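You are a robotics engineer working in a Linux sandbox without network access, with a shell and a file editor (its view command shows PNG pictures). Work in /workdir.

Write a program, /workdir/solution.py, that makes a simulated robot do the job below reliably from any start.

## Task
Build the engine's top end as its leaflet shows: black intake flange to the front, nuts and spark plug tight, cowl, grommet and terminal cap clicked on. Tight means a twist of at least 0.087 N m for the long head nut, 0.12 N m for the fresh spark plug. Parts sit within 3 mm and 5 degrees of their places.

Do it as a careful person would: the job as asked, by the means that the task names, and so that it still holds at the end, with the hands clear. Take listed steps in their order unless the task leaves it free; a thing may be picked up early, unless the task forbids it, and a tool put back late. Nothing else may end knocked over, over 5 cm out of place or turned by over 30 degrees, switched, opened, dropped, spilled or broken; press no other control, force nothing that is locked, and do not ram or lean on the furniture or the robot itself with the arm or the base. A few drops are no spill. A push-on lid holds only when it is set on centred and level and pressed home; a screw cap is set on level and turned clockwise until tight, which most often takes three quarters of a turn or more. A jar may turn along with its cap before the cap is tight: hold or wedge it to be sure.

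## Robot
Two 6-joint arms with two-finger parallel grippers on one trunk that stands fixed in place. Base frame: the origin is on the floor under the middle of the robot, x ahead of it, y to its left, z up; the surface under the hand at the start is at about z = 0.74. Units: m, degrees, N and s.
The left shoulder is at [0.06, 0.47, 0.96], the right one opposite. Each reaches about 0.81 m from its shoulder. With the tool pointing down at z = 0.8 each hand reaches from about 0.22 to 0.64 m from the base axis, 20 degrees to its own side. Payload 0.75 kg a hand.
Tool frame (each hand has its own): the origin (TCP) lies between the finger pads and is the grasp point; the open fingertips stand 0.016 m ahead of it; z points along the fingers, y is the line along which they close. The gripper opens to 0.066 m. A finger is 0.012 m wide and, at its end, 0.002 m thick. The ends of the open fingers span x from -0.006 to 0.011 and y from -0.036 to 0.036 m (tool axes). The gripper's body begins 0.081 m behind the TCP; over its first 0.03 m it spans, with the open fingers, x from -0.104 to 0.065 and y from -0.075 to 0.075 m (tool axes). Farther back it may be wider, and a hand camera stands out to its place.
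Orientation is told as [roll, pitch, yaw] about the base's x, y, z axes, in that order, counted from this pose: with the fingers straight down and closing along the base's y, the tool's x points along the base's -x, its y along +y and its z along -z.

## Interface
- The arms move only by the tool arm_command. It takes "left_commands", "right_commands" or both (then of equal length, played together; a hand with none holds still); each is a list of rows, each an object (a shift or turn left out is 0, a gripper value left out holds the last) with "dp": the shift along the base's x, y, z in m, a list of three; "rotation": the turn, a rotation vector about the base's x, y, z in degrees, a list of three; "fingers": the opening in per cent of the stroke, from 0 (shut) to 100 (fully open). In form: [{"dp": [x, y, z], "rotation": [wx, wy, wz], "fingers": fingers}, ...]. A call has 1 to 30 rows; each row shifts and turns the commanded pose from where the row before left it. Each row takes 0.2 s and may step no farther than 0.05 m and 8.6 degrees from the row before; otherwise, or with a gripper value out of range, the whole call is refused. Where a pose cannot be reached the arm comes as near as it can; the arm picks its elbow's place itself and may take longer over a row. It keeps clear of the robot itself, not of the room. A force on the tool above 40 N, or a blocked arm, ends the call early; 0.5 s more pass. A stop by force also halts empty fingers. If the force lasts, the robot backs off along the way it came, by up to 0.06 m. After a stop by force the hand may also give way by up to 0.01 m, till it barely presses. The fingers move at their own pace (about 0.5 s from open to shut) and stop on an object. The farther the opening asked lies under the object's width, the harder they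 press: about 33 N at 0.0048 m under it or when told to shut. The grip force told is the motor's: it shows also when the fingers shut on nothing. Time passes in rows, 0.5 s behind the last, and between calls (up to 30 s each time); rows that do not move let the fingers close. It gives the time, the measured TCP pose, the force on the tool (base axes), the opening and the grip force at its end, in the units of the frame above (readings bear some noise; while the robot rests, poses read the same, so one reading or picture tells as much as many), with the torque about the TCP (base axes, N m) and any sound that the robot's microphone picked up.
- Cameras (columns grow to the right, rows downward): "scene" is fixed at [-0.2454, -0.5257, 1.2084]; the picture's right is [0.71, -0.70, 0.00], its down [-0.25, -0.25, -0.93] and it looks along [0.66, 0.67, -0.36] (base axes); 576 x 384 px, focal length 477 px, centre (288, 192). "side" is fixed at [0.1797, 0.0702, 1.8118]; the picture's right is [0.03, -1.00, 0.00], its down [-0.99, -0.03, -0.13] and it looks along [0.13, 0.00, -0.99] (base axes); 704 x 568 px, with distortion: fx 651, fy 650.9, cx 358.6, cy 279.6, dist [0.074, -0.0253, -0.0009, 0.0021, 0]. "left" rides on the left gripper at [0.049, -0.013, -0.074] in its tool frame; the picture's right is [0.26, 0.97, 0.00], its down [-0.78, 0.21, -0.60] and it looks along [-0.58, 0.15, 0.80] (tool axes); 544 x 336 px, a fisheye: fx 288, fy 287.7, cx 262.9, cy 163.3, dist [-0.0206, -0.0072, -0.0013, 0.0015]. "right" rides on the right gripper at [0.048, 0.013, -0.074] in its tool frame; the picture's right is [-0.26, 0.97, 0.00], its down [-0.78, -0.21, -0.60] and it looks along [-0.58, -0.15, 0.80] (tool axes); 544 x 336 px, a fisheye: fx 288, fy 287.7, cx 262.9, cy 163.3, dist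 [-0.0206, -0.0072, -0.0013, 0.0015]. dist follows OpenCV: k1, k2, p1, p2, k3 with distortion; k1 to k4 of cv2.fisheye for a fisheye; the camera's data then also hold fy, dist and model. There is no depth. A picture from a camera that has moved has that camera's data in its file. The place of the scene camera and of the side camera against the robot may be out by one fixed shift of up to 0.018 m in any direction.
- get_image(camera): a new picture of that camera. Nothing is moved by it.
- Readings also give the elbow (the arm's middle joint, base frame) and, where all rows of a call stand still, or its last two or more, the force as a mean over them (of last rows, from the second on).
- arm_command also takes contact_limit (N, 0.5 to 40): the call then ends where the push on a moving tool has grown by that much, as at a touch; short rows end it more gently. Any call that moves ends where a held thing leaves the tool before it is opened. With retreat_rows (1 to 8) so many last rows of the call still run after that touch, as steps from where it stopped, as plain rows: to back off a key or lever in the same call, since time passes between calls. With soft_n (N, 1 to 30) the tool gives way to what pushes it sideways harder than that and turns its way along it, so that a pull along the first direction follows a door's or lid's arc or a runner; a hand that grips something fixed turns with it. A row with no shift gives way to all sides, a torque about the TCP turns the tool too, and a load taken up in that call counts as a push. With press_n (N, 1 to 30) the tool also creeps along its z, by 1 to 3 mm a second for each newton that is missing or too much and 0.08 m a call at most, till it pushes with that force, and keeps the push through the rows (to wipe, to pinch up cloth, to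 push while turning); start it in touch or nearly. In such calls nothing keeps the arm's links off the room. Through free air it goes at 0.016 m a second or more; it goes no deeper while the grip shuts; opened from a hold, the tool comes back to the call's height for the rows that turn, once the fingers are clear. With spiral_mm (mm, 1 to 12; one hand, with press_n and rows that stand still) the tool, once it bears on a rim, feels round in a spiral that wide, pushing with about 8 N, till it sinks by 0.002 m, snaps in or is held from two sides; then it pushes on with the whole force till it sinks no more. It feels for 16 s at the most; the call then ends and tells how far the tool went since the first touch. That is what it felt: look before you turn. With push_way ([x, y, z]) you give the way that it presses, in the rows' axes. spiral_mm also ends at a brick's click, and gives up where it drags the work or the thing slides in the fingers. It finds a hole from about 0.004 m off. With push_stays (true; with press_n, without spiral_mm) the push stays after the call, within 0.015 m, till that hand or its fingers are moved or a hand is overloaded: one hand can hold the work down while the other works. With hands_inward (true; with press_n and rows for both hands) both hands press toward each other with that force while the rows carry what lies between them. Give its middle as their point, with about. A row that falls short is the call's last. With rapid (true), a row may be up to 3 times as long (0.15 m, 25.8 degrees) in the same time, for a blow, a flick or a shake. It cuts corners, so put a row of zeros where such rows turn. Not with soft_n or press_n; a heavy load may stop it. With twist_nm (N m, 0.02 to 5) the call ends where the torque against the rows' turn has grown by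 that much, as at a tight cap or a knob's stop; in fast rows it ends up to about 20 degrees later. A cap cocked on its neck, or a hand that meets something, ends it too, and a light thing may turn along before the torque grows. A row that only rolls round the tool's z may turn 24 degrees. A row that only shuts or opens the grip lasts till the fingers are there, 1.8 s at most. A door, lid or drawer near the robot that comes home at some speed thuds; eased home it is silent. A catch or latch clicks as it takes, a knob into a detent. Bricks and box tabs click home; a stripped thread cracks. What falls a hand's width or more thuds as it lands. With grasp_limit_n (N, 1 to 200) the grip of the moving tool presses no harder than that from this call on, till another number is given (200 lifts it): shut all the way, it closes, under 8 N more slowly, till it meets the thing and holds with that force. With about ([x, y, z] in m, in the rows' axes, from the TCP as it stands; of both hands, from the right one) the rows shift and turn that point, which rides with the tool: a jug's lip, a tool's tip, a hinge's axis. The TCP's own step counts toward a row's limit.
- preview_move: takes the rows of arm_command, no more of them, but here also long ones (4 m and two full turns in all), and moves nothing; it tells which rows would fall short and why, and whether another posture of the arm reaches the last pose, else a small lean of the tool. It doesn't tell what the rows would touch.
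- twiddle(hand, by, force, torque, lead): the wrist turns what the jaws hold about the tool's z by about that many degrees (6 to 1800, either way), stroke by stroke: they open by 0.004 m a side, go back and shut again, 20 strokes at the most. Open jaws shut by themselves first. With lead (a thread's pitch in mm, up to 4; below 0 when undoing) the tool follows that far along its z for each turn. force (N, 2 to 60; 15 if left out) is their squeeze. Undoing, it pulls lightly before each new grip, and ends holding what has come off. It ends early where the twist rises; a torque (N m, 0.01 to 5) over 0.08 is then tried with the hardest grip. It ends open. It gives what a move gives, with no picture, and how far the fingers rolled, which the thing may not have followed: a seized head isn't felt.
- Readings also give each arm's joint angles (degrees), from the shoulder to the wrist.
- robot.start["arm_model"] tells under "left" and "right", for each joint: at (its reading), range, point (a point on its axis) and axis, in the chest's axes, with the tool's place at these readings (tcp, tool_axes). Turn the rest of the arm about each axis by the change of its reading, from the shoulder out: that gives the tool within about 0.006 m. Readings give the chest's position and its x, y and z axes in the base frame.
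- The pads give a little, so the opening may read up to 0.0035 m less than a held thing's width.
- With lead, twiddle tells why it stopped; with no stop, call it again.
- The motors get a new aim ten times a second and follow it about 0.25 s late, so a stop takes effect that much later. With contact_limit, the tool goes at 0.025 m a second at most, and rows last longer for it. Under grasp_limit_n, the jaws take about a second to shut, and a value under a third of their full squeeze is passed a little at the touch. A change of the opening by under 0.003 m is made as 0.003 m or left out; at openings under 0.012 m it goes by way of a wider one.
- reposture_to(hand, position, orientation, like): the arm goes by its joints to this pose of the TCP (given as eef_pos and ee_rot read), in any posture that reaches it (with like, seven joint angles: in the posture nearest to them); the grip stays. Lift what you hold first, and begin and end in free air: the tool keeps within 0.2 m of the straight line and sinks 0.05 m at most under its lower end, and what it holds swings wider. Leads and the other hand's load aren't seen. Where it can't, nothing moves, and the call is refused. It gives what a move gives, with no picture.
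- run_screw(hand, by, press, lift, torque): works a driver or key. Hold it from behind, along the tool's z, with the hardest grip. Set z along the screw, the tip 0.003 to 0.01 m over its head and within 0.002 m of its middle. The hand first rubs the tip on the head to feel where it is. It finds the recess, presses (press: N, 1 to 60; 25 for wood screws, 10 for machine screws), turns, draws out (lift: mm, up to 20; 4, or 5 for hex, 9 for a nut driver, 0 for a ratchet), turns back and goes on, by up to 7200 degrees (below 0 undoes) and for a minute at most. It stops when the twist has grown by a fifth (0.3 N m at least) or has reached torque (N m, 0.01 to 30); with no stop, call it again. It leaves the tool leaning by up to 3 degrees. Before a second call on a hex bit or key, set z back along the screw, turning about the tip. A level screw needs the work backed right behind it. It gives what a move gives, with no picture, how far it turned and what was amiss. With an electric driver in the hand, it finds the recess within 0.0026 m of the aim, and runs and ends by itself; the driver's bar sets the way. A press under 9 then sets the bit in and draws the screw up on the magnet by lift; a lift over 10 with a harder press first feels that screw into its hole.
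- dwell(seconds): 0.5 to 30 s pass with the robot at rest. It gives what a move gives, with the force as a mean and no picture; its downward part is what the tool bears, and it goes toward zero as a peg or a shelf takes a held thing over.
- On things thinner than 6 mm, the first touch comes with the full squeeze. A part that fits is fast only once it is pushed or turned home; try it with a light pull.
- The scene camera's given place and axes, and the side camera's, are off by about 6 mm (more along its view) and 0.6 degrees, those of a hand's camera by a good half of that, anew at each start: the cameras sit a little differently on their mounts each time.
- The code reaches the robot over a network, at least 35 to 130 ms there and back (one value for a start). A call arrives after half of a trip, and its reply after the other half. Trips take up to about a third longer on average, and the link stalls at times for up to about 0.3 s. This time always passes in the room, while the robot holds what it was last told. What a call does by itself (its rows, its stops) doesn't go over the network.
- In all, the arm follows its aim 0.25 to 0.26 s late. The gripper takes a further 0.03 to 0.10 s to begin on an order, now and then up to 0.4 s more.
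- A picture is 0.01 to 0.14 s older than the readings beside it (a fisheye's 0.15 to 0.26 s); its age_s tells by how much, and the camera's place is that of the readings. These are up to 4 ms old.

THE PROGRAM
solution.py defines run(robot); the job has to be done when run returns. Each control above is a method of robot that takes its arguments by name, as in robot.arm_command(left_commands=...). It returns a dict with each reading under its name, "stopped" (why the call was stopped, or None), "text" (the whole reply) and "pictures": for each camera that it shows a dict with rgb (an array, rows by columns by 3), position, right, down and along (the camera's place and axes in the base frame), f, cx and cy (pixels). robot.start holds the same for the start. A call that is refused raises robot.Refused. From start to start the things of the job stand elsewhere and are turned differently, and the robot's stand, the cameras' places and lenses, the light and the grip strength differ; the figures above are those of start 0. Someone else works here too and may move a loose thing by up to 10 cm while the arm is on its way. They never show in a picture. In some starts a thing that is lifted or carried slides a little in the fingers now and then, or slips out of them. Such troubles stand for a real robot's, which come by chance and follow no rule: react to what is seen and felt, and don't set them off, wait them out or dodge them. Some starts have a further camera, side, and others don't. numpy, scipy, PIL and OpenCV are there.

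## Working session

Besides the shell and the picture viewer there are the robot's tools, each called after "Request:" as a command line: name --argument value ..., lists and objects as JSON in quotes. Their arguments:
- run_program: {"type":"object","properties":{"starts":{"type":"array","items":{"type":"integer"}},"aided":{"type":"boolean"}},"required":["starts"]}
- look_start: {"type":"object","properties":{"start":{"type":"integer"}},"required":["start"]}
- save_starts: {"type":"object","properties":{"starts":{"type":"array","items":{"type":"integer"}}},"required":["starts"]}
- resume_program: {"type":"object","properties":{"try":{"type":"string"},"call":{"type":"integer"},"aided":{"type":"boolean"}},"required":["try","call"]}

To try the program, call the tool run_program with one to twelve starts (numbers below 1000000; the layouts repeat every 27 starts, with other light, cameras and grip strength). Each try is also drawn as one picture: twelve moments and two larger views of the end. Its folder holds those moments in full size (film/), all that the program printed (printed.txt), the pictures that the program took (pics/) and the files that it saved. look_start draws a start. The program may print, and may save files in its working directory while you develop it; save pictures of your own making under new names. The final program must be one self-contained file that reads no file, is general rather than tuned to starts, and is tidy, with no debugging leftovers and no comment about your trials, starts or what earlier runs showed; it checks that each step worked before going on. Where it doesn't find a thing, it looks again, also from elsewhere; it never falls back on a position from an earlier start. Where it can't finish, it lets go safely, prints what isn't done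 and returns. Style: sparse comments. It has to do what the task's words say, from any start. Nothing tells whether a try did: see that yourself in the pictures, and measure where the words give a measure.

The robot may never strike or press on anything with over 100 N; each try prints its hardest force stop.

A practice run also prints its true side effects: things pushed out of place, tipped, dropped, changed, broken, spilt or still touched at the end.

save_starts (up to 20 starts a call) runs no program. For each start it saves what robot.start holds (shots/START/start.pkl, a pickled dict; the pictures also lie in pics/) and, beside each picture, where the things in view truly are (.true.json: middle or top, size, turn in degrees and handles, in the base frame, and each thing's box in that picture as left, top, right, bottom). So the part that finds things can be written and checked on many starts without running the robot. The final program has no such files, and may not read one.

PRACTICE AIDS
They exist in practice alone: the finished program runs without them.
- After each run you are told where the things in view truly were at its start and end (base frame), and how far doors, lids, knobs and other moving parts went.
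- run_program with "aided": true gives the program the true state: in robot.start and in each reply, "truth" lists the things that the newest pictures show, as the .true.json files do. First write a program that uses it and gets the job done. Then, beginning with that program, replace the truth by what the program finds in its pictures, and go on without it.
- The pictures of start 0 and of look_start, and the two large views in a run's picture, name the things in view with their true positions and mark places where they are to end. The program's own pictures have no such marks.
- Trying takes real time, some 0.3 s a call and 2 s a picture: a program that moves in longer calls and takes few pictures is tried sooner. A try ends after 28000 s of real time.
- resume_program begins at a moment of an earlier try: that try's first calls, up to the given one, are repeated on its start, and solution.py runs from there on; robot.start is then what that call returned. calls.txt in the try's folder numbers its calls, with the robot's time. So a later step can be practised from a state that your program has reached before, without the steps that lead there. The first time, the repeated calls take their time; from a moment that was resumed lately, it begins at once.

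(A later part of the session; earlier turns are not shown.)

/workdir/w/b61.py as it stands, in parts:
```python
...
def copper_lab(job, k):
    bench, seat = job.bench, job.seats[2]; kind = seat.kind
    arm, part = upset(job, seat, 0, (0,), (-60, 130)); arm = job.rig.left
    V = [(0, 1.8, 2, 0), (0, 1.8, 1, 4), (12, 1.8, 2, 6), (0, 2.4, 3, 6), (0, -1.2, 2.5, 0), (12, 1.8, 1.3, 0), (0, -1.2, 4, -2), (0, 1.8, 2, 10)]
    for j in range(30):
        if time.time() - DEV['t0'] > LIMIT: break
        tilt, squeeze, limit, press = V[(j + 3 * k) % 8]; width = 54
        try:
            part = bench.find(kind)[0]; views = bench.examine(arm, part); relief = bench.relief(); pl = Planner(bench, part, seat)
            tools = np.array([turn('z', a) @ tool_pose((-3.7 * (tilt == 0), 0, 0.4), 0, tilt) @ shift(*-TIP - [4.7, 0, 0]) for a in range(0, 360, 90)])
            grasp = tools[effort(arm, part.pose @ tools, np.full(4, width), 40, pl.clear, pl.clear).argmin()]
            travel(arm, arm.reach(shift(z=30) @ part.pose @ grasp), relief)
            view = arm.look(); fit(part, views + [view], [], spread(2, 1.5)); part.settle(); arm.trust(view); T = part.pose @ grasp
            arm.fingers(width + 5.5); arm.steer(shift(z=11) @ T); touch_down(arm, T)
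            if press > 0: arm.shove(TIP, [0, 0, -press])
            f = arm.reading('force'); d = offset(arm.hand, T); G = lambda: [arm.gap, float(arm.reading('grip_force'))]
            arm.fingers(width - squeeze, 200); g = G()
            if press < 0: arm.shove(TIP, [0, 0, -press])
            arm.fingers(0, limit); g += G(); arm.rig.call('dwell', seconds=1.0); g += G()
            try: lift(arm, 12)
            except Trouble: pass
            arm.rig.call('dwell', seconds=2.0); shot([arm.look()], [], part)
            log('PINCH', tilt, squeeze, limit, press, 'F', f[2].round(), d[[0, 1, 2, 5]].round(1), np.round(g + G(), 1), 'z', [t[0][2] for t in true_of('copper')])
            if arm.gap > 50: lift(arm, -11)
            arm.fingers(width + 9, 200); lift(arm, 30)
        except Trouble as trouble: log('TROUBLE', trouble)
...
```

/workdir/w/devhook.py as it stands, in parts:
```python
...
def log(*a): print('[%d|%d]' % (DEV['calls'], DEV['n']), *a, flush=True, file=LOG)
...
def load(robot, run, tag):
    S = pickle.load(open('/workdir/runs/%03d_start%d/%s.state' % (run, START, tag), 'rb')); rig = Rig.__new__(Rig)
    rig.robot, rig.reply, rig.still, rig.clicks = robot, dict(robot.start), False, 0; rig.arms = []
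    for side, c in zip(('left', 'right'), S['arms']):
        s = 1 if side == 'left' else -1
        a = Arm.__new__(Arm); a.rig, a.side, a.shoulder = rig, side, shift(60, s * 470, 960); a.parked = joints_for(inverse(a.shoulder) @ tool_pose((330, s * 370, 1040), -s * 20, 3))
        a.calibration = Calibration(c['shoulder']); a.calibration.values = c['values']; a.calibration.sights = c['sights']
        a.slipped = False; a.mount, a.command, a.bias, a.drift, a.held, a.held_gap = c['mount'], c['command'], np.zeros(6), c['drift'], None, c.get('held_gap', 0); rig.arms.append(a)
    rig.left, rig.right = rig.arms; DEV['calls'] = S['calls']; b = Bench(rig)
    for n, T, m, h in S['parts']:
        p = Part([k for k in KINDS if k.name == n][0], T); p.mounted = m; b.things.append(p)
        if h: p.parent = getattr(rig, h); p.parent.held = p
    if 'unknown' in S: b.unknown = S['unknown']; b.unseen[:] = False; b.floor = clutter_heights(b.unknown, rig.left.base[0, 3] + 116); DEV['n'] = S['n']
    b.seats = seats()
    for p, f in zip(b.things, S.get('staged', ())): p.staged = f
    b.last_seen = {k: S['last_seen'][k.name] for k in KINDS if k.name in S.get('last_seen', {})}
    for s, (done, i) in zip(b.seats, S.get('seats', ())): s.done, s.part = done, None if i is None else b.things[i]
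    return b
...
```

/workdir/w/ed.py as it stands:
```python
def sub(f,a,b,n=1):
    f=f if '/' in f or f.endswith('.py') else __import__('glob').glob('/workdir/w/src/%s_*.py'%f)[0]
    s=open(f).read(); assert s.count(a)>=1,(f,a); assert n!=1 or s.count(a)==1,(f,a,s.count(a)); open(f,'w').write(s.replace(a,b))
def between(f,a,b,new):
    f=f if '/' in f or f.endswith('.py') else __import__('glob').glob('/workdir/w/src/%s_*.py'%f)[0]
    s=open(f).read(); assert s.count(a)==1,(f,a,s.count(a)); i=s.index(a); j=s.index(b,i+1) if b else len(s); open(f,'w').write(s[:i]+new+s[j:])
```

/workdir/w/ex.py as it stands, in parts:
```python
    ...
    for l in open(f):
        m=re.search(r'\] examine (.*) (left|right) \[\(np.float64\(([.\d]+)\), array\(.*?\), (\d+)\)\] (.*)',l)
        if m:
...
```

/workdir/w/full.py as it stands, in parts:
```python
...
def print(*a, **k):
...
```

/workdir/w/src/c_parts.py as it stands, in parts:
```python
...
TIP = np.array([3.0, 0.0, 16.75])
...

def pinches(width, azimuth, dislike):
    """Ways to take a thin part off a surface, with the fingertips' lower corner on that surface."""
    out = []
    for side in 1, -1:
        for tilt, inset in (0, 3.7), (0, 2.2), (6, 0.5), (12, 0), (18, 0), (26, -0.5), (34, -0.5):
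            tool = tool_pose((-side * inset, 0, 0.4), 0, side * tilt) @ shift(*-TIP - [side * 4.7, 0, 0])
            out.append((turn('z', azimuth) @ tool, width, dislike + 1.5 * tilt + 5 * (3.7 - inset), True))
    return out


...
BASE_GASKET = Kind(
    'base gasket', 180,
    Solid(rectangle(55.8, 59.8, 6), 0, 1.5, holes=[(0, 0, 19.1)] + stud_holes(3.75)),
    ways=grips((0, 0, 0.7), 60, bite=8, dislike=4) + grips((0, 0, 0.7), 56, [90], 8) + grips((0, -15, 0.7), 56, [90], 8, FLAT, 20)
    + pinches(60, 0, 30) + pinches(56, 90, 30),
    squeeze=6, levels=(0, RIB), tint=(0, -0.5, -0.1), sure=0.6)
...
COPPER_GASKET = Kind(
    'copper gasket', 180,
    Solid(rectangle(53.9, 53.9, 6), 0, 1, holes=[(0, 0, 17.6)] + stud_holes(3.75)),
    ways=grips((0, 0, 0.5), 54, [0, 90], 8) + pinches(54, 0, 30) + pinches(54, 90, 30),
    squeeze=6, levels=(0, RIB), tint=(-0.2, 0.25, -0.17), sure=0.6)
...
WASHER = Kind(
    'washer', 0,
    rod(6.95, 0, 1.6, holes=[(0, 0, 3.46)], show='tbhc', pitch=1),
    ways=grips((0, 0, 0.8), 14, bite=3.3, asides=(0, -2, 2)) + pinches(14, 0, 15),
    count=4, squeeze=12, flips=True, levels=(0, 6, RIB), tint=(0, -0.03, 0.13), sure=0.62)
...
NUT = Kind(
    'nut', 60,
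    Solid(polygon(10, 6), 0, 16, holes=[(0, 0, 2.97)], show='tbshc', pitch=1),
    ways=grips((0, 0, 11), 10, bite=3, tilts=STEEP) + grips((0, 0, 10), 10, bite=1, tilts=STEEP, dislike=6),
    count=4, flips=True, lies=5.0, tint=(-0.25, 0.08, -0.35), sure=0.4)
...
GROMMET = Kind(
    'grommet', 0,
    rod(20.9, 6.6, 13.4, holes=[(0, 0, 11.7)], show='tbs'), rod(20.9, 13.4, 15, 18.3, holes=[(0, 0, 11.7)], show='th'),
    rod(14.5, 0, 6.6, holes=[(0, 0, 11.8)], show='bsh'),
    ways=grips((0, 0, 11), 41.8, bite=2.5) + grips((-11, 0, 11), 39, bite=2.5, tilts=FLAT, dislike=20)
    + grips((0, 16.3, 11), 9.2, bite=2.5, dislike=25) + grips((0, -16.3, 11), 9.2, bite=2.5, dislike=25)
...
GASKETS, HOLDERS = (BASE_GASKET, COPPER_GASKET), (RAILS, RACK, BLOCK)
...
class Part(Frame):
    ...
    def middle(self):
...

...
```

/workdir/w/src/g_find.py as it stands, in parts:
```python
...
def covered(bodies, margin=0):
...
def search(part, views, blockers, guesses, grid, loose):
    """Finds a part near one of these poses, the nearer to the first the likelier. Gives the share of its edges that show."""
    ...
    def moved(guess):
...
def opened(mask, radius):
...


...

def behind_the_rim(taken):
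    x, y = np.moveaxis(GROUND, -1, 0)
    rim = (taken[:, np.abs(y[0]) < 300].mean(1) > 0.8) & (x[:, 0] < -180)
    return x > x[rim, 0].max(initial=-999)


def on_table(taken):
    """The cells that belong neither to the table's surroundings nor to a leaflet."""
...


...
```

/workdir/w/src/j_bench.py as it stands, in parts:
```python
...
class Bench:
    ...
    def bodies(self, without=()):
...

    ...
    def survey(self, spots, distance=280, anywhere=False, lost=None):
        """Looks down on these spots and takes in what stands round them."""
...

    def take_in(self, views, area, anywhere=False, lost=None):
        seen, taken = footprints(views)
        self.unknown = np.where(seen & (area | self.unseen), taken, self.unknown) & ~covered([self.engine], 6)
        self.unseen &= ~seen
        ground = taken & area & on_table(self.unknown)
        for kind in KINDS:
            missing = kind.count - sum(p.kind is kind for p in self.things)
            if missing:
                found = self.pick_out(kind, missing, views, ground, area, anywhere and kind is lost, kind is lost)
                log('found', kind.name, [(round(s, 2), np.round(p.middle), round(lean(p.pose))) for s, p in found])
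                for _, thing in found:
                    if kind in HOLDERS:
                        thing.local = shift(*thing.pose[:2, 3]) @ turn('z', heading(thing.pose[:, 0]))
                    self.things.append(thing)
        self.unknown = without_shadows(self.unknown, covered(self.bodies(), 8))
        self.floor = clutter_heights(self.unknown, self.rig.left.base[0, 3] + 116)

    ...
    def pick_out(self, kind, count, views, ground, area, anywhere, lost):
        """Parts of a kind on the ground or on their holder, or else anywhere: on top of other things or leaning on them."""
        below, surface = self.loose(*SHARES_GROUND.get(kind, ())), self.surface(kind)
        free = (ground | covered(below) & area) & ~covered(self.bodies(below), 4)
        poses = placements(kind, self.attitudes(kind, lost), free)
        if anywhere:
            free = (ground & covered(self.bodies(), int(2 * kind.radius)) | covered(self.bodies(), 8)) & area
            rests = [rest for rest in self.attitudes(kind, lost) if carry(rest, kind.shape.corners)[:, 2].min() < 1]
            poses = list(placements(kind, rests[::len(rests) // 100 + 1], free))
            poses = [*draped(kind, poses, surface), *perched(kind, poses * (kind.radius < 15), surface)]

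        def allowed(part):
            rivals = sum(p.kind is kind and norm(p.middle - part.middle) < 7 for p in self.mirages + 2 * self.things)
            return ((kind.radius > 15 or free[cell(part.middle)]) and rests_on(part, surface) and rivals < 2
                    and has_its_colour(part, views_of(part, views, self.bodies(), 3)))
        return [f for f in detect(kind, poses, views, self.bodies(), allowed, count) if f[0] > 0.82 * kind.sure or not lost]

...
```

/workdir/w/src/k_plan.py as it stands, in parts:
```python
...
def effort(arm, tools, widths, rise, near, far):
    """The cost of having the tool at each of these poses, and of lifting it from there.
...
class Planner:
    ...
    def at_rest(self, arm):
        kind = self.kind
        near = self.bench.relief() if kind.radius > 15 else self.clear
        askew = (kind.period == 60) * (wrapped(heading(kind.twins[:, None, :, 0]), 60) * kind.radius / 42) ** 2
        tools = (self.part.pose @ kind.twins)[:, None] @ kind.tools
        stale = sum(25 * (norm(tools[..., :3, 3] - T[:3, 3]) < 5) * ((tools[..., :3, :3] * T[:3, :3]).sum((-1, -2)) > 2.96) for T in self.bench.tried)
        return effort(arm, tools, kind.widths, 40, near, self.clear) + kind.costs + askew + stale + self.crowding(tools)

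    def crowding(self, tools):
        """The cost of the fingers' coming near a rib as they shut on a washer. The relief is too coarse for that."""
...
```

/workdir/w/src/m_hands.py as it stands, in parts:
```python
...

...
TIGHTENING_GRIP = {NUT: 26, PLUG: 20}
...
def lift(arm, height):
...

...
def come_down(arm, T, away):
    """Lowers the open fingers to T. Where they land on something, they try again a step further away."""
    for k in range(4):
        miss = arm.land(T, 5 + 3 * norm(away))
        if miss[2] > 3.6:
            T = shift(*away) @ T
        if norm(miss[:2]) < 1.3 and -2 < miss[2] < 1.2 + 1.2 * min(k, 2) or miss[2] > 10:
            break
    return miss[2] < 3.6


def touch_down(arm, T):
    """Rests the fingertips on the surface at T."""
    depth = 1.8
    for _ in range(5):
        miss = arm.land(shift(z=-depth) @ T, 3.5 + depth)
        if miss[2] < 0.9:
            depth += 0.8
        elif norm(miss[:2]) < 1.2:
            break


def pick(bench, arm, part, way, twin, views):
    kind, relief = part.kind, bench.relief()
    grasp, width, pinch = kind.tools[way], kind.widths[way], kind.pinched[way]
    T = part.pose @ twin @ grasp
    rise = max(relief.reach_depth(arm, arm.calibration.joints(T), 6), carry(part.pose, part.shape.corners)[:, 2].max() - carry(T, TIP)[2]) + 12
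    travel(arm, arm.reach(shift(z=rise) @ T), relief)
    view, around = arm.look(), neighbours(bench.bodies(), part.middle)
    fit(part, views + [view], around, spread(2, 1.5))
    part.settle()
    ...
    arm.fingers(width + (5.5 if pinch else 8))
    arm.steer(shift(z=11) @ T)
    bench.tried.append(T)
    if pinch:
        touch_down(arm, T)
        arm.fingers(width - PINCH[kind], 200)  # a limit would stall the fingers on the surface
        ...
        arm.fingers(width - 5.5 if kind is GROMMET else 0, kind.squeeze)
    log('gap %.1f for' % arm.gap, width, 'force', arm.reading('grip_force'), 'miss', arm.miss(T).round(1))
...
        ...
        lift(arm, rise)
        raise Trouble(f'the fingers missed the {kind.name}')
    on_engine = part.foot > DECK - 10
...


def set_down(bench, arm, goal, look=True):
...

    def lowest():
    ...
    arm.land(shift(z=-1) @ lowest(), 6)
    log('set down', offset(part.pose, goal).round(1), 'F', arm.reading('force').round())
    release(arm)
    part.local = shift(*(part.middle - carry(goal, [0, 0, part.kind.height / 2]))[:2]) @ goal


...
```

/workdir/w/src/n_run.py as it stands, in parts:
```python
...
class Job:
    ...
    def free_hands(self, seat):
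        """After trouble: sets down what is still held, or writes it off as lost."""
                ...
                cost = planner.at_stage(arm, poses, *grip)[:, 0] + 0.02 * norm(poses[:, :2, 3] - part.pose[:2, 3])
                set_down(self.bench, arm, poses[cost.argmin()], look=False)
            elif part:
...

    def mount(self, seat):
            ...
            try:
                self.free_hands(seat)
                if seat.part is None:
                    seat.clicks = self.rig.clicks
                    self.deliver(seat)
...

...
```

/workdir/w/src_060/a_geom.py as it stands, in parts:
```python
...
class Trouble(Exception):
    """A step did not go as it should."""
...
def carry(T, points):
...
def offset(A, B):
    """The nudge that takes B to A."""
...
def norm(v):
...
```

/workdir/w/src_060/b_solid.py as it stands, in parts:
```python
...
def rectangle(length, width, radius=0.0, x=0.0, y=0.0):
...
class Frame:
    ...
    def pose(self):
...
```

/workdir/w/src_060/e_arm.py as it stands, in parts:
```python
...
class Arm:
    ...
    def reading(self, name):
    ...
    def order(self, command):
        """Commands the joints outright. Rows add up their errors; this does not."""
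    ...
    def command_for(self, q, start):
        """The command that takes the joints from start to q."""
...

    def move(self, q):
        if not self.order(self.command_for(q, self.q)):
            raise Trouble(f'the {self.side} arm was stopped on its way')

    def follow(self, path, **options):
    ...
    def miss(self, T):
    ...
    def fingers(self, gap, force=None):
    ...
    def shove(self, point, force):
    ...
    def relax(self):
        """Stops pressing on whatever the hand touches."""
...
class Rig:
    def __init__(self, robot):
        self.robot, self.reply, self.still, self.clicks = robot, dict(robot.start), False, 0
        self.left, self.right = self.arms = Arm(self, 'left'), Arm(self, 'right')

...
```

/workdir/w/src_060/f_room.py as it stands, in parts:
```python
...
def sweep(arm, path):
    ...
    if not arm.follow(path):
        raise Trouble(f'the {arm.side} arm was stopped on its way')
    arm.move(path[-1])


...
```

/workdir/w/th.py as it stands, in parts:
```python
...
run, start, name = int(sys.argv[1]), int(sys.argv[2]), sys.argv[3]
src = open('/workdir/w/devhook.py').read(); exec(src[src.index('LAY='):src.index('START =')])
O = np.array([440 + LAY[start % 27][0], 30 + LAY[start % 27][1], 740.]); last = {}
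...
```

```bash
cd /workdir/w; cat > e15.py <<'E'
from ed import *
sub('g','''def behind_the_rim(''','''def bulky(taken):
    """The cells of things that are much bigger than a nut."""
    labels = cv2.connectedComponents(opened(taken, 4).astype(np.uint8))[1]
    return (labels > 0) & (np.bincount(labels.ravel())[labels] > 400)


def behind_the_rim(''')
sub('j','''        free = (ground | covered(below) & area) & ~covered(self.bodies(below), 4)
''','''        tools = bulky(self.unknown & on_table(self.unknown) & ~covered(self.bodies(), 16)) & (kind is NUT)
        free = (ground & ~tools | covered(below) & area) & ~covered(self.bodies(below), 4)
''')
sub('j','(ground & covered(self.bodies(), int(2 * kind.radius)) | covered(self.bodies(), 8)) & area','(ground & covered(self.bodies(), int(2 * kind.radius)) | covered(self.bodies(), 8) | tools) & area')
# bumps
sub('e','''        if not self.order(self.command_for(q, self.q)):
            raise Trouble(f'the {self.side} arm was stopped on its way')
''','''        if not self.order(self.command_for(q, self.q)):
            raise self.bumped()
''')
sub('e','''    def move(self, q):''','''    def bumped(self):
        """Notes where the hand met something, and gives the trouble to raise."""
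        self.rig.bumps.append(carry(self.hand, self.point)[:2])
        return Trouble(f'the {self.side} arm was stopped on its way')

    def move(self, q):''')
sub('f','''        raise Trouble(f'the {arm.side} arm was stopped on its way')''','''        raise arm.bumped()''')
sub('e','self.robot, self.reply, self.still, self.clicks = robot, dict(robot.start), False, 0','self.robot, self.reply, self.still, self.clicks, self.bumps = robot, dict(robot.start), False, 0, []')
sub('j','''    def take_in(''','''    def look_into_bumps(self):
        """Takes stock anew wherever a hand has met something, since things may have been moved."""
        while self.rig.bumps:
            spot = self.rig.bumps.pop()
            if norm(spot) > 60:
                self.things = [p for p in self.things if p.mounted or p.kind in HOLDERS or norm(p.middle[:2] - spot) > 140]
                self.survey(spot + rectangle(120, 120), 260)

    def take_in(''')
sub('n','''                self.free_hands(seat)
                if seat.part is None:''','''                self.free_hands(seat)
                self.bench.look_into_bumps()
                if seat.part is None:''')
sub('n','''                set_down(self.bench, arm, poses[cost.argmin()], look=False)''','''                cost += sum(500 * (norm(poses[:, :2, 3] - spot) < 70 + part.kind.radius) for spot in self.rig.bumps)
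                set_down(self.bench, arm, poses[cost.argmin()], look=False)''')
sub('m','''    log('set down', offset(part.pose, goal).round(1), 'F', arm.reading('force').round())
''','''    log('set down', offset(part.pose, goal).round(1), 'F', arm.reading('force').round(), 'miss', arm.miss(lowest()).round(1))
    if arm.miss(lowest())[2] > 7:
        trouble = arm.bumped()
        arm.relax()
        lift(arm, 30)
        raise trouble
''')
sub('m','PINCH = {WASHER: 3.0, BASE_GASKET: 1.6, COPPER_GASKET: 1.8}','PINCH = {WASHER: (3.0, 6), BASE_GASKET: (1.8, 3), COPPER_GASKET: (1.8, 1)}')
between('m','''            break
    return miss[2] < 3.6
''','''

def touch_down''','''            break
''')
sub('m','''def pick(bench''','''def shut_on(arm, kind, width, pinch):
    if pinch:
        squeeze, force = PINCH[kind]
        arm.shove(TIP, [0, 0, -5])
        arm.fingers(width - squeeze, 200)  # with the limit at once, the fingers would stall on the surface
        arm.fingers(0, force)
    else:
        arm.fingers(width - 5.5 if kind is GROMMET else 0, kind.squeeze)


def pick(bench''')
between('m','''        touch_down(arm, T)
        arm.fingers(width - PINCH''','''    log('gap''','''        touch_down(arm, T)
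    else:
        come_down(arm, T, 1.7 * part.pose[:2, 2] * np.sign(part.pose[2, 2]) * (kind is WASHER))
    height = arm.miss(T)[2]
    if height < 3.6:
        shut_on(arm, kind, width, pinch)
''')
sub('m','''        raise Trouble(f'the fingers missed the {kind.name}')''','''        raise arm.bumped() if height > 12 else Trouble(f'the fingers missed the {kind.name}')''')
sub('k','''        return effort(arm, tools, kind.widths, 40, near, self.clear) + kind.costs + askew + stale + self.crowding(tools)''','''        flat = kind.height < 3 and self.part.foot < 9 and abs(self.part.pose[2, 2]) > 0.99
        return effort(arm, tools, kind.widths, 40, near, self.clear) + kind.costs + askew + stale + 150 * flat * ~kind.pinched + self.crowding(tools)''')
sub('c','def pinches(width, azimuth, dislike):','def pinches(width, azimuth, dislike, per_degree=1.5):')
sub('c','dislike + 1.5 * tilt + 5','dislike + per_degree * tilt + 5')
sub('c','pinches(54, 0, 30) + pinches(54, 90, 30)','pinches(54, 0, 30, 12) + pinches(54, 90, 30, 12)')
sub('/workdir/w/devhook.py','False, 0; rig.arms = []','False, 0; rig.bumps = []; rig.arms = []')
E
python e15.py; cd ..; python w/v9.py | grep -v "^    \[" | sed 's/np.float64//g; s/array//g'; grep -h "set down" runs/05[5-9]*/log.txt runs/06*/log.txt | python -c "
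import sys,re,numpy as np
z=[float(re.search(r'down \[(.*?)\]',l)[1].split()[5]) for l in sys.stdin]; print(len(z),np.sort(z)[-14:])"
```

```text
56 277 [((0.67), ([ -92., -144.,    5.]), 90), ((0.57), ([-197., -140.,    8.]), 1), ((0.5), ([ -64., -189.,    8.]), 2), ((0.45), ([-101., -218.,    8.]), 3)]
56 279 [((0.73), ([ -45., -206.,    5.]), 88), ((0.68), ([-204., -206.,    5.]), 89), ((0.54), ([-14., -99.,   8.]), 1)]
57 301 [((0.63), ([  28., -100.,    5.]), 90), ((0.52), ([  22., -175.,    8.]), 3), ((0.46), ([-196., -241.,    8.]), 3)]
58 346 [((0.73), ([-112., -268.,    8.]), 1), ((0.7), ([-113., -188.,    5.]), 91), ((0.67), ([-26., -95.,   8.]), 1)]
183 [ 4.7  4.8  4.8  5.   5.1  5.1  5.4  5.6  5.8  6.5  8.2  9.1 44.1 93.1]
```

```bash
cd /workdir && ls w | head -150 && cat w/build.sh && wc -l w/src/*
```

```text
__pycache__
a.png
a1.py
a2.py
a3.py
a4.py
a5.py
a6.py
a7.py
a8.py
b.png
b50.py
b51.py
b52.py
b56.py
b57.py
b58.py
b59.py
b60.py
b61.py
base0.py
base1.py
base2.py
build.sh
cal.pkl
cal2.pkl
cal3.pkl
dev.py
devhook.py
dr.sh
e1.py
e10.py
e11.py
e12.py
e13.py
e14.py
e15.py
e2.py
e3.py
e4.py
e5.py
e6.py
e7.py
e8.py
e9.py
ed.py
eng.pkl
ex.py
f1.py
f2.py
fit0.py
full.py
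g1.py
g2.py
g3.py
g4.py
g5.py
g6.py
h1.py
h2.py
h3.py
h4.py
h5.py
h6.py
h7.py
h8.py
i1.py
i2.py
i3.py
i4.py
i5.py
i6.py
i7.py
k1.py
k2.py
kin.py
l2.py
l3.py
lab.py
lg.sh
lint.py
lr.sh
lw.py
m.png
m1.png
m2.png
mask.pkl
mont.py
p1.py
p2.py
p3.py
pl.py
pz.py
q1.py
q2.py
q3.py
q4.py
q5.py
q6.py
q7.py
q8.py
q9.py
r1.py
r10.py
r2.py
r3.py
r4.py
r5.py
r6.py
r7.py
r8.py
r9.py
sets.pkl
sh.py
slips.py
sm.py
solution_052.py
src
src_049b
src_052b
src_057
src_059
src_060
src_old1
t1.py
t2.py
t3.py
t4.py
t5.py
t6.py
t7.py
t8.py
t9.py
tc.py
th.py
tip.pkl
tr.py
trace.py
u1.py
u2.py
u3.py
u4.py
u5.py
u6.py
u7.py
v1.py
v10.py
v11.py
v12.py
v13.py
#!/bin/bash
# build.sh [exp file]: dev build; without an argument the final program
cd /workdir; cat w/src/[a-y]_*.py > solution.py
if [ -n "$1" ]; then cat w/devhook.py "$@" >> solution.py; fi
python -c "import ast;ast.parse(open('solution.py').read())"
   140 w/src/a_geom.py
   134 w/src/b_solid.py
   258 w/src/c_parts.py
   200 w/src/d_vision.py
   272 w/src/e_arm.py
   150 w/src/f_room.py
   233 w/src/g_find.py
   123 w/src/h_start.py
   213 w/src/j_bench.py
   123 w/src/k_plan.py
   348 w/src/m_hands.py
   172 w/src/n_run.py
  2366 total
```

```bash
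cd /workdir && cat w/src/m_hands.py
```

```text
# ---------------------------------------------------------------- handling

PINCH = {WASHER: (3.0, 6), BASE_GASKET: (1.8, 3), COPPER_GASKET: (1.8, 1)}
TIGHTENING_GRIP = {NUT: 26, PLUG: 20}
PRESS_GAP = {COWL: 30.7, GROMMET: 27.5, CAP: 3.0}


def between_pads(shape, grip, gap):
    """Whether a shape that sat like this in the hand would touch the pads."""
    x, y, z = (carry(grip, shape.edges[:, :3]) - TIP).T
    return ((np.abs(y) > gap / 2 - 1.5) & (z < 0.5) & (x > 0.36 * z - 5.5) & (x < 5.5 - 0.2 * z)).any()


def swivels(part):
    """A held part's pose in the hand, and the poses that it may have turned to."""
    pivot = shift(*TIP - [0, 0, 3])
    tilts = pivot @ turn('y', sorted(range(-48, 49, 6), key=abs)) @ inverse(pivot)
    return np.concatenate([tilts @ part.local @ turn('z', yaw) for yaw in ((0, 30) if part.kind.period == 60 else (0,))])


def register(views, anchors, blockers, fingers=None):
    """Finds the hands of these views against the anchors. Barrel and head have some play on the studs while these show."""
    free = {view.hand: (view.hand.local, spread(0.25, 0.8)) for view in views}
    kinds = [getattr(body, 'kind', None) for body in anchors]
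    if NUT not in kinds and len(views) > 1:
        free.update({body: (body.local, spread([0.01, 0.01, 0.3], [0.3, 0.3, 0.01])) for body, kind in zip(anchors, kinds) if kind in (BARREL, HEAD)})
    pairs = [(view, body) for view in views for body in anchors] + [(view, fingers) for view in views[1:] if fingers]
    refine(pairs, free, blockers, (7, 5, 4, 3, 2, 1.5))
    return pairs, free


def measure(arm, watcher, anchors):
    """Finds the hand against the anchors, and the held part in the hand."""
    part, before, own = arm.held, arm.held.local, arm.look()
    views = [own] + ([watcher.look()] if watcher else [])
    part.parent, fingers = own.hand, Frame(np.eye(4), hand_shape(own.gap), own.hand)
    known, free = register(views, anchors, [fingers, part], fingers)
    give = 0.3 if part.kind is WASHER else 1.5
    pairs, loose, reach = [(view, part) for view in views], spread([2, 5, 2], [give, 0.7, give]), 3 + part.kind.radius / 3
    search(part, views, anchors + [fingers], swivels(part), box_grid(reach / 14, reach, 0.8, reach), loose)
    free[part] = part.local, loose
    support = refine(known + pairs, free, [fingers], (1.5, 1.5, 1.5))[0]
    shot(views, [part, fingers] + anchors, part)
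    log('measure', ' '.join('%.2f/%d' % support[k] for k in pairs), 'anchors', ' '.join('%.2f' % share({k: v for k, v in support.items() if k[0] is w and k[1] is not part} or {0: (0, 0)}) for w in views), 'hand', offset(own.hand.local, free[own.hand][0]).round(1), 'grip', offset(part.local, before).round(1), 'at', part.pose[:3, 3].round(1), 'lean %.1f gap %.1f' % (lean(part.pose), own.gap), 'F', arm.reading('force').round(), error_of(part))
    part.parent = arm
    for view in views:
        view.arm.trust(view)
    if share({pair: support[pair] for pair in pairs}) < 0.3:
        part.local = before
        raise Trouble(f'the {part.kind.name} does not show in the fingers')


def lift(arm, height):
    arm.steer(shift(z=height) @ arm.hand)


def release(arm):
    part = arm.held
    arm.relax()
    part.local, part.parent, arm.held = part.pose, None, None
    arm.fingers(arm.gap + 9)
    lift(arm, max(carry(part.pose, part.shape.corners)[:, 2].max() - carry(arm.hand, TIP)[2], 0) + 16)


def come_down(arm, T, away):
    """Lowers the open fingers to T. Where they land on something, they try again a step further away."""
    for k in range(4):
        miss = arm.land(T, 5 + 3 * norm(away))
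        if miss[2] > 3.6:
            T = shift(*away) @ T
        if norm(miss[:2]) < 1.3 and -2 < miss[2] < 1.2 + 1.2 * min(k, 2) or miss[2] > 10:
            break


def touch_down(arm, T):
    """Rests the fingertips on the surface at T."""
    depth = 1.8
    for _ in range(5):
        miss = arm.land(shift(z=-depth) @ T, 3.5 + depth)
        if miss[2] < 0.9:
            depth += 0.8
        elif norm(miss[:2]) < 1.2:
            break


def shut_on(arm, kind, width, pinch):
    if pinch:
        squeeze, force = PINCH[kind]
        arm.shove(TIP, [0, 0, -5])
        arm.fingers(width - squeeze, 200)  # with the limit at once, the fingers would stall on the surface
        arm.fingers(0, force)
    else:
        arm.fingers(width - 5.5 if kind is GROMMET else 0, kind.squeeze)


def pick(bench, arm, part, way, twin, views):
    kind, relief = part.kind, bench.relief()
    grasp, width, pinch = kind.tools[way], kind.widths[way], kind.pinched[way]
    T = part.pose @ twin @ grasp
    rise = max(relief.reach_depth(arm, arm.calibration.joints(T), 6), carry(part.pose, part.shape.corners)[:, 2].max() - carry(T, TIP)[2]) + 12
    travel(arm, arm.reach(shift(z=rise) @ T), relief)
    view, around = arm.look(), neighbours(bench.bodies(), part.middle)
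    fit(part, views + [view], around, spread(2, 1.5))
    part.settle()
    support, count = refine([(view, part)], {}, around, (1.5,))[0][view, part]
    log('last look %.2f/%d' % (support, count), offset(view.hand.local, arm.hand).round(1), error_of(part))
    if support < 0.6 * part.sure and count > 15 and not part.doubted:
        shot([view], [part], part)
        part.doubted = True
        raise Trouble(f'the {kind.name} seems to have moved')
    arm.trust(view)
    part.local = part.local @ twin
    T = part.pose @ grasp
    if kind.lies:
        T = shift(z=np.clip(0.5 - carry(T, finger_skin(round(width) + 8, 4))[:, 2].min(), 0, 2.5)) @ T
    arm.fingers(width + (5.5 if pinch else 8))
    arm.steer(shift(z=11) @ T)
    bench.tried.append(T)
    if pinch:
        touch_down(arm, T)
    else:
        come_down(arm, T, 1.7 * part.pose[:2, 2] * np.sign(part.pose[2, 2]) * (kind is WASHER))
    height = arm.miss(T)[2]
    if height < 3.6:
        shut_on(arm, kind, width, pinch)
    log('gap %.1f for' % arm.gap, width, 'force', arm.reading('grip_force'), 'miss', arm.miss(T).round(1))
    if not width - (8 if kind is GROMMET else 5) < arm.gap < width + 2 + 0.1 * width * (kind.period == 60) or arm.reading('grip_force') < 1.5:
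        arm.fingers(width + 8)
        lift(arm, rise)
        raise arm.bumped() if height > 12 else Trouble(f'the fingers missed the {kind.name}')
    on_engine = part.foot > DECK - 10
    part.local = inverse(arm.hand) @ part.pose
    part.local[1, 3] = inverse(grasp)[1, 3]
    part.parent, part.doubted, arm.held, arm.held_gap = arm, False, part, arm.gap
    lift(arm, bench.relief().depth(part.pose[None, :3, 3], 30) + 12 if on_engine else rise + 8)


def set_down(bench, arm, goal, look=True):
    part, relief = arm.held, bench.relief()

    def lowest():
        T = goal @ inverse(part.local)
        fingers = carry(T, finger_skin(round(arm.gap) + 3, 4))
        return shift(z=max(relief.depth(fingers, 0), relief.arm_depth(arm, arm.joints(T)) - 2)) @ T
    travel(arm, arm.reach(shift(z=22) @ lowest()), relief)
    if look and part.kind is not WASHER:
        measure(arm, None, neighbours(bench.bodies(), goal[:3, 3], 110))
    arm.land(shift(z=-1) @ lowest(), 6)
    log('set down', offset(part.pose, goal).round(1), 'F', arm.reading('force').round(), 'miss', arm.miss(lowest()).round(1))
    if arm.miss(lowest())[2] > 7:
        trouble = arm.bumped()
        arm.relax()
        lift(arm, 30)
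        raise trouble
    release(arm)
    part.local = shift(*(part.middle - carry(goal, [0, 0, part.kind.height / 2]))[:2]) @ goal


def watch(bench, arm, poses):
    """Puts the other arm where its camera has a good view of the held part as this arm brings it to these poses."""
    part, watcher, relief = arm.held, bench.rig.other(arm), bench.relief()
    target = carry(poses[0], [0, 0, min(part.kind.height / 2, 8)])
    views, grid = camera_poses(watcher, target, [170, 200, 240], np.arange(10, 61, 10),
                               heading(target - watcher.base[:3, 3]) + np.arange(-60, 61, 15), [-40, 0, 40])
    Q, hand = watcher.calibration.joints(views), poses[0] @ inverse(part.local)
    ok = np.flatnonzero(joint_margin(Q) > 4)
    for pose in poses:
        ok = ok[apart(watcher, Q[ok], arm, arm.calibration.joints(pose @ inverse(part.local))) > 15] if len(ok) else ok
    ok = ok[relief.reach_depth(watcher, Q[ok], 10) == 0] if len(ok) else ok
    if not len(ok):
        return None
    own = unit(target - carry(hand, arm.mount[:3, 3]))
    blockers = [Frame(hand, hand_shape(arm.gap))] + bench.stack()
    points = carry(poses[0], part.shape.edges[::len(part.shape.edges) // 60 + 1, :3])
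    cost = {}
    for i in ok:
        if tuple(grid[i, :3]) not in cost:
            eye = carry(views[i], watcher.mount[:3, 3])
            cost[tuple(grid[i, :3])] = (100 * np.any([hidden(body, points, eye) for body in blockers], 0).mean()
                                        + 40 * (unit(target - eye) @ own) ** 2 + 0.15 * grid[i, 0] + 0.4 * abs(grid[i, 1] - 28))
    for i in sorted(ok, key=lambda i: cost[tuple(grid[i, :3])] + 0.1 * abs(grid[i, 3]))[:12:2]:
        if route(watcher, Q[i], relief)[1] < 3:
            log('watch', grid[i].round(), round(cost[tuple(grid[i, :3])]))
            travel(watcher, Q[i], relief)
            return watcher
    return None


def swing(arm, pose, tool, start, end):
    """Joint readings that carry the tool clockwise round a part's axis, from one angle to another."""
    angles = np.linspace(start, end, int(abs(end - start) / 7.6) + 2)[1:]
    return [q for q in arm.joints(pose @ turn('z', -angles) @ tool) if joint_margin(q) > -4]


def has_entered(part, seat, top):
    depth, aside, slant = top - part.foot, norm((part.pose - seat.pose)[:2, 3]), lean(part.pose)
    if part.kind is WASHER:
        return depth > 0.6 + 0.5 * aside + 0.06 * slant and aside < 2 and slant < 20
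    spare = depth - min(top - seat.z - seat.drop - 2.3, 2)
    return spare > 0 and aside < min(1.8 + 0.4 * spare, 2.8 if part.kind.radius < 15 else 5) and slant < 7


def lower(bench, arm, seat, goal):
    """Brings the held part over its seat and threads it down to where it can be let go. Gives the arm that watched."""
    part, stack, end = arm.held, bench.stack(), seat.z + seat.drop

    def at(z, aside=(0, 0)):
        yaw = heading((part.pose if part.kind.period in (0, 60) else goal)[:, 0])
        return shift(*goal[:2, 3] + aside, z) @ turn('z', yaw)

    def descend(z):
        for stop in np.linspace(part.foot, z, max(int((part.foot - z + 28) / 30), 0) + 1)[1:]:
            arm.steer(at(stop) @ inverse(part.local))
            measure(arm, watcher, stack)
            if part.foot > stop + 8:
                raise Trouble(f'the {part.kind.name} sticks on its way down')

    grip = part.local
    travel(arm, arm.reach(shift(z=seat.clear + 16 - goal[2, 3]) @ goal @ inverse(grip)), bench.relief())
    watcher = watch(bench, arm, [at(seat.gates[0][0] + 8), at(seat.clear + 16), goal] + [goal @ turn('z', -60)] * bool(seat.lead))
    measure(arm, watcher, stack)
    for top, bottom in seat.gates:
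        descend(top + 9)
        for k in range(8):
            if lean(inverse(grip) @ part.local) > 22:
                raise Trouble(f'the {part.kind.name} has turned in the fingers')
            aside = 0.35 * np.sqrt(k) * np.array([np.cos(2.4 * k), np.sin(2.4 * k)])
            T, height = at(bottom, aside) @ inverse(part.local), top + 3.5 - bottom
            log('hover', k)
            if top == seat.gates[0][0]:
                arm.land(T, height, 0.6)
            else:
                arm.step(shift(z=height) @ T)
                arm.step(T)
            if seat.lead:
                arm.follow(swing(arm, at(bottom + 1), inverse(part.local), 0, 60))
            elif part.kind.squeeze > 20:
                arm.feel(T)
            measure(arm, watcher, stack)
            if has_entered(part, seat, top):
                break
            lift(arm, top + 6 - part.foot)
            if seat.lead and part.foot < top:  # the thread holds it
                break
        else:
            raise Trouble(f'the {part.kind.name} does not go on')
    if not seat.lead:
        descend(end)
    return watcher


def find_on_seat(seat, views, stack):
    """Finds the seat's part on or just over its seat. Gives the share of its edges that the best two views show."""
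    part, loose = seat.part, spread([1.5, 1.5, 5], 1)
    register(views, [body for body in stack if body is not part], [part])
    level = seat.pose @ turn('z', heading(part.pose[:, 0]))
    guesses = [level, part.pose]
    if seat.lead:
        guesses += list(level @ turn('z', np.array([15, 30, 45])))
    if part.kind is WASHER:
        guesses += [level @ turn('z', way) @ turn('y', angle) @ turn('z', -way) for angle in (18, 33) for way in range(0, 360, 45)]
        stack, loose = stack + [Frame(seat.pose, Shape(rod(4.4, -0.5, 12)))], spread([2, 2, 5], 0.4)  # its hole tells nothing
    search(part, views, stack, guesses, box_grid(0.4, 1.2, 1.2, seat.drop / 2 + 1.5) + [0, 0, seat.drop / 2 + 1], loose)
    support = refine([(view, part) for view in views], {}, stack, (1.5,))[0]
    return share(dict(sorted(support.items(), key=lambda item: share(dict([item])))[-2:]))


def best_tool(bench, part, place, tools, widths, costs, stroke=False):
    """The arm, the turn about a place and the tool that suit best for working on a mounted part."""
    relief, options = bench.relief([part]), []
    for arm in bench.rig.arms:
        cost = effort(arm, place @ EVERY_15[:, None] @ tools, widths, 30, relief, relief) + costs
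        cost = over_a_stroke(cost) if stroke else cost
        options.append((cost.min(), arm, *np.unravel_index(cost.argmin(), cost.shape)))
    cost, arm, i, way = min(options, key=lambda option: option[0])
    log('best tool', arm.side, round(cost), 'yaw', 15 * i, 'tilt %.0f' % lean(tools[way] @ DOWN))
    if np.isinf(cost):
        raise Trouble(f'no arm can work on the {part.kind.name}')
    return arm, EVERY_15[i], way


def approach(bench, arm, T):
    """Brings the empty hand over T and finds it there against the engine."""
    bench.park(bench.rig.other(arm))
    arm.fingers(WIDE)
    relief = bench.relief()
    travel(arm, arm.reach(shift(z=relief.reach_depth(arm, arm.calibration.joints(T), 6) + 14) @ T), relief)
    view = arm.look()
    before = view.hand.local
    bench.learn(view)
    log('approach', offset(view.hand.local, before).round(1))


def tighten(bench, seat):
    """Runs a nut or plug down in strokes of a sixth of a turn. Once it is tight, the fingers ride up on its corners."""
    part, kind = seat.part, seat.kind
    flats = kind.widths[0]
    ways = kind.widths == flats
    z, tools = min(part.foot, seat.z + seat.drop), kind.tools[ways]
    arm, yaw, way = best_tool(bench, part, seat.pose, tools, kind.widths[ways] + 2, kind.costs[ways], stroke=True)
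    tool, opening = tools[way], flats + 9.5

    def place():
        return shift(z=z - seat.z) @ seat.pose @ yaw
    begin = (heading(yaw[:, 0]) - heading(part.pose[:, 0])) % 60
    approach(bench, arm, place() @ turn('z', -begin) @ tool)
    arm.fingers(opening)
    arm.steer(place() @ turn('z', -begin) @ tool)
    arm.follow([0] + swing(arm, place(), tool, begin, 60) + [opening] + swing(arm, place(), tool, 60, 0), grasp_limit_n=12)
    narrowest, stalls, gaps = flats - 0.3, 0, [0]
    for stroke in range(int(6 * seat.drop / seat.lead) + 30):
        if norm(arm.miss(place() @ tool)) > 1.2:
            arm.step(place() @ tool)
        pause = 53 if stroke % 2 else 23
        arm.follow([0] + swing(arm, place(), tool, 0, pause), grasp_limit_n=TIGHTENING_GRIP[kind] if stalls else 12)
        gaps.append(arm.gap)
        arm.follow(swing(arm, place(), tool, pause, 60) + [opening] + swing(arm, place(), tool, 60, 0))
        stalls = stalls + 1 if max(gaps[-2:]) > narrowest + 0.055 * flats else 0
        narrowest, z = min(narrowest, gaps[-1]), max(z - seat.lead / 6, seat.z)
        if stalls == 5 or gaps[-1] < flats - 3:
            break
    log('strokes', len(gaps), ' '.join('%.1f' % g for g in gaps))
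    lift(arm, kind.height + 10)
    part.local = place()
    return stalls == 5


def press_home(bench, seat, limit):
    """Presses on the top of a part with both fingertips."""
    part, gap = seat.part, PRESS_GAP[seat.kind]
    corner, tilts = TIP + [4.7, 0, 0], np.arange(12, 61, 6)
    tools = tool_pose((0, 0, part.kind.height), 0, tilts) @ shift(*-corner)
    place = shift(*part.pose[:3, 3])
    arm, yaw, way = best_tool(bench, part, place, tools, np.full(len(tools), gap - 7), 0.5 * tilts)
    T = place @ yaw @ tools[way]
    approach(bench, arm, T)
    arm.fingers(gap)
    arm.steer(shift(z=11) @ T)
    arm.land(shift(z=-1) @ T, 6, 0.6)
    for _ in range(16):
        force, miss = arm.reading('force'), carry(arm.hand, corner) - carry(T, corner)
        log('press', miss.round(1), force.round(), bench.rig.clicks)
        if force[2] > (20 if bench.rig.clicks > seat.clicks else limit) or miss[2] < -9 or not arm.shove(corner, np.r_[0.4 * force[:2], -3.5]):
            break
    arm.relax()
    lift(arm, 30)
```

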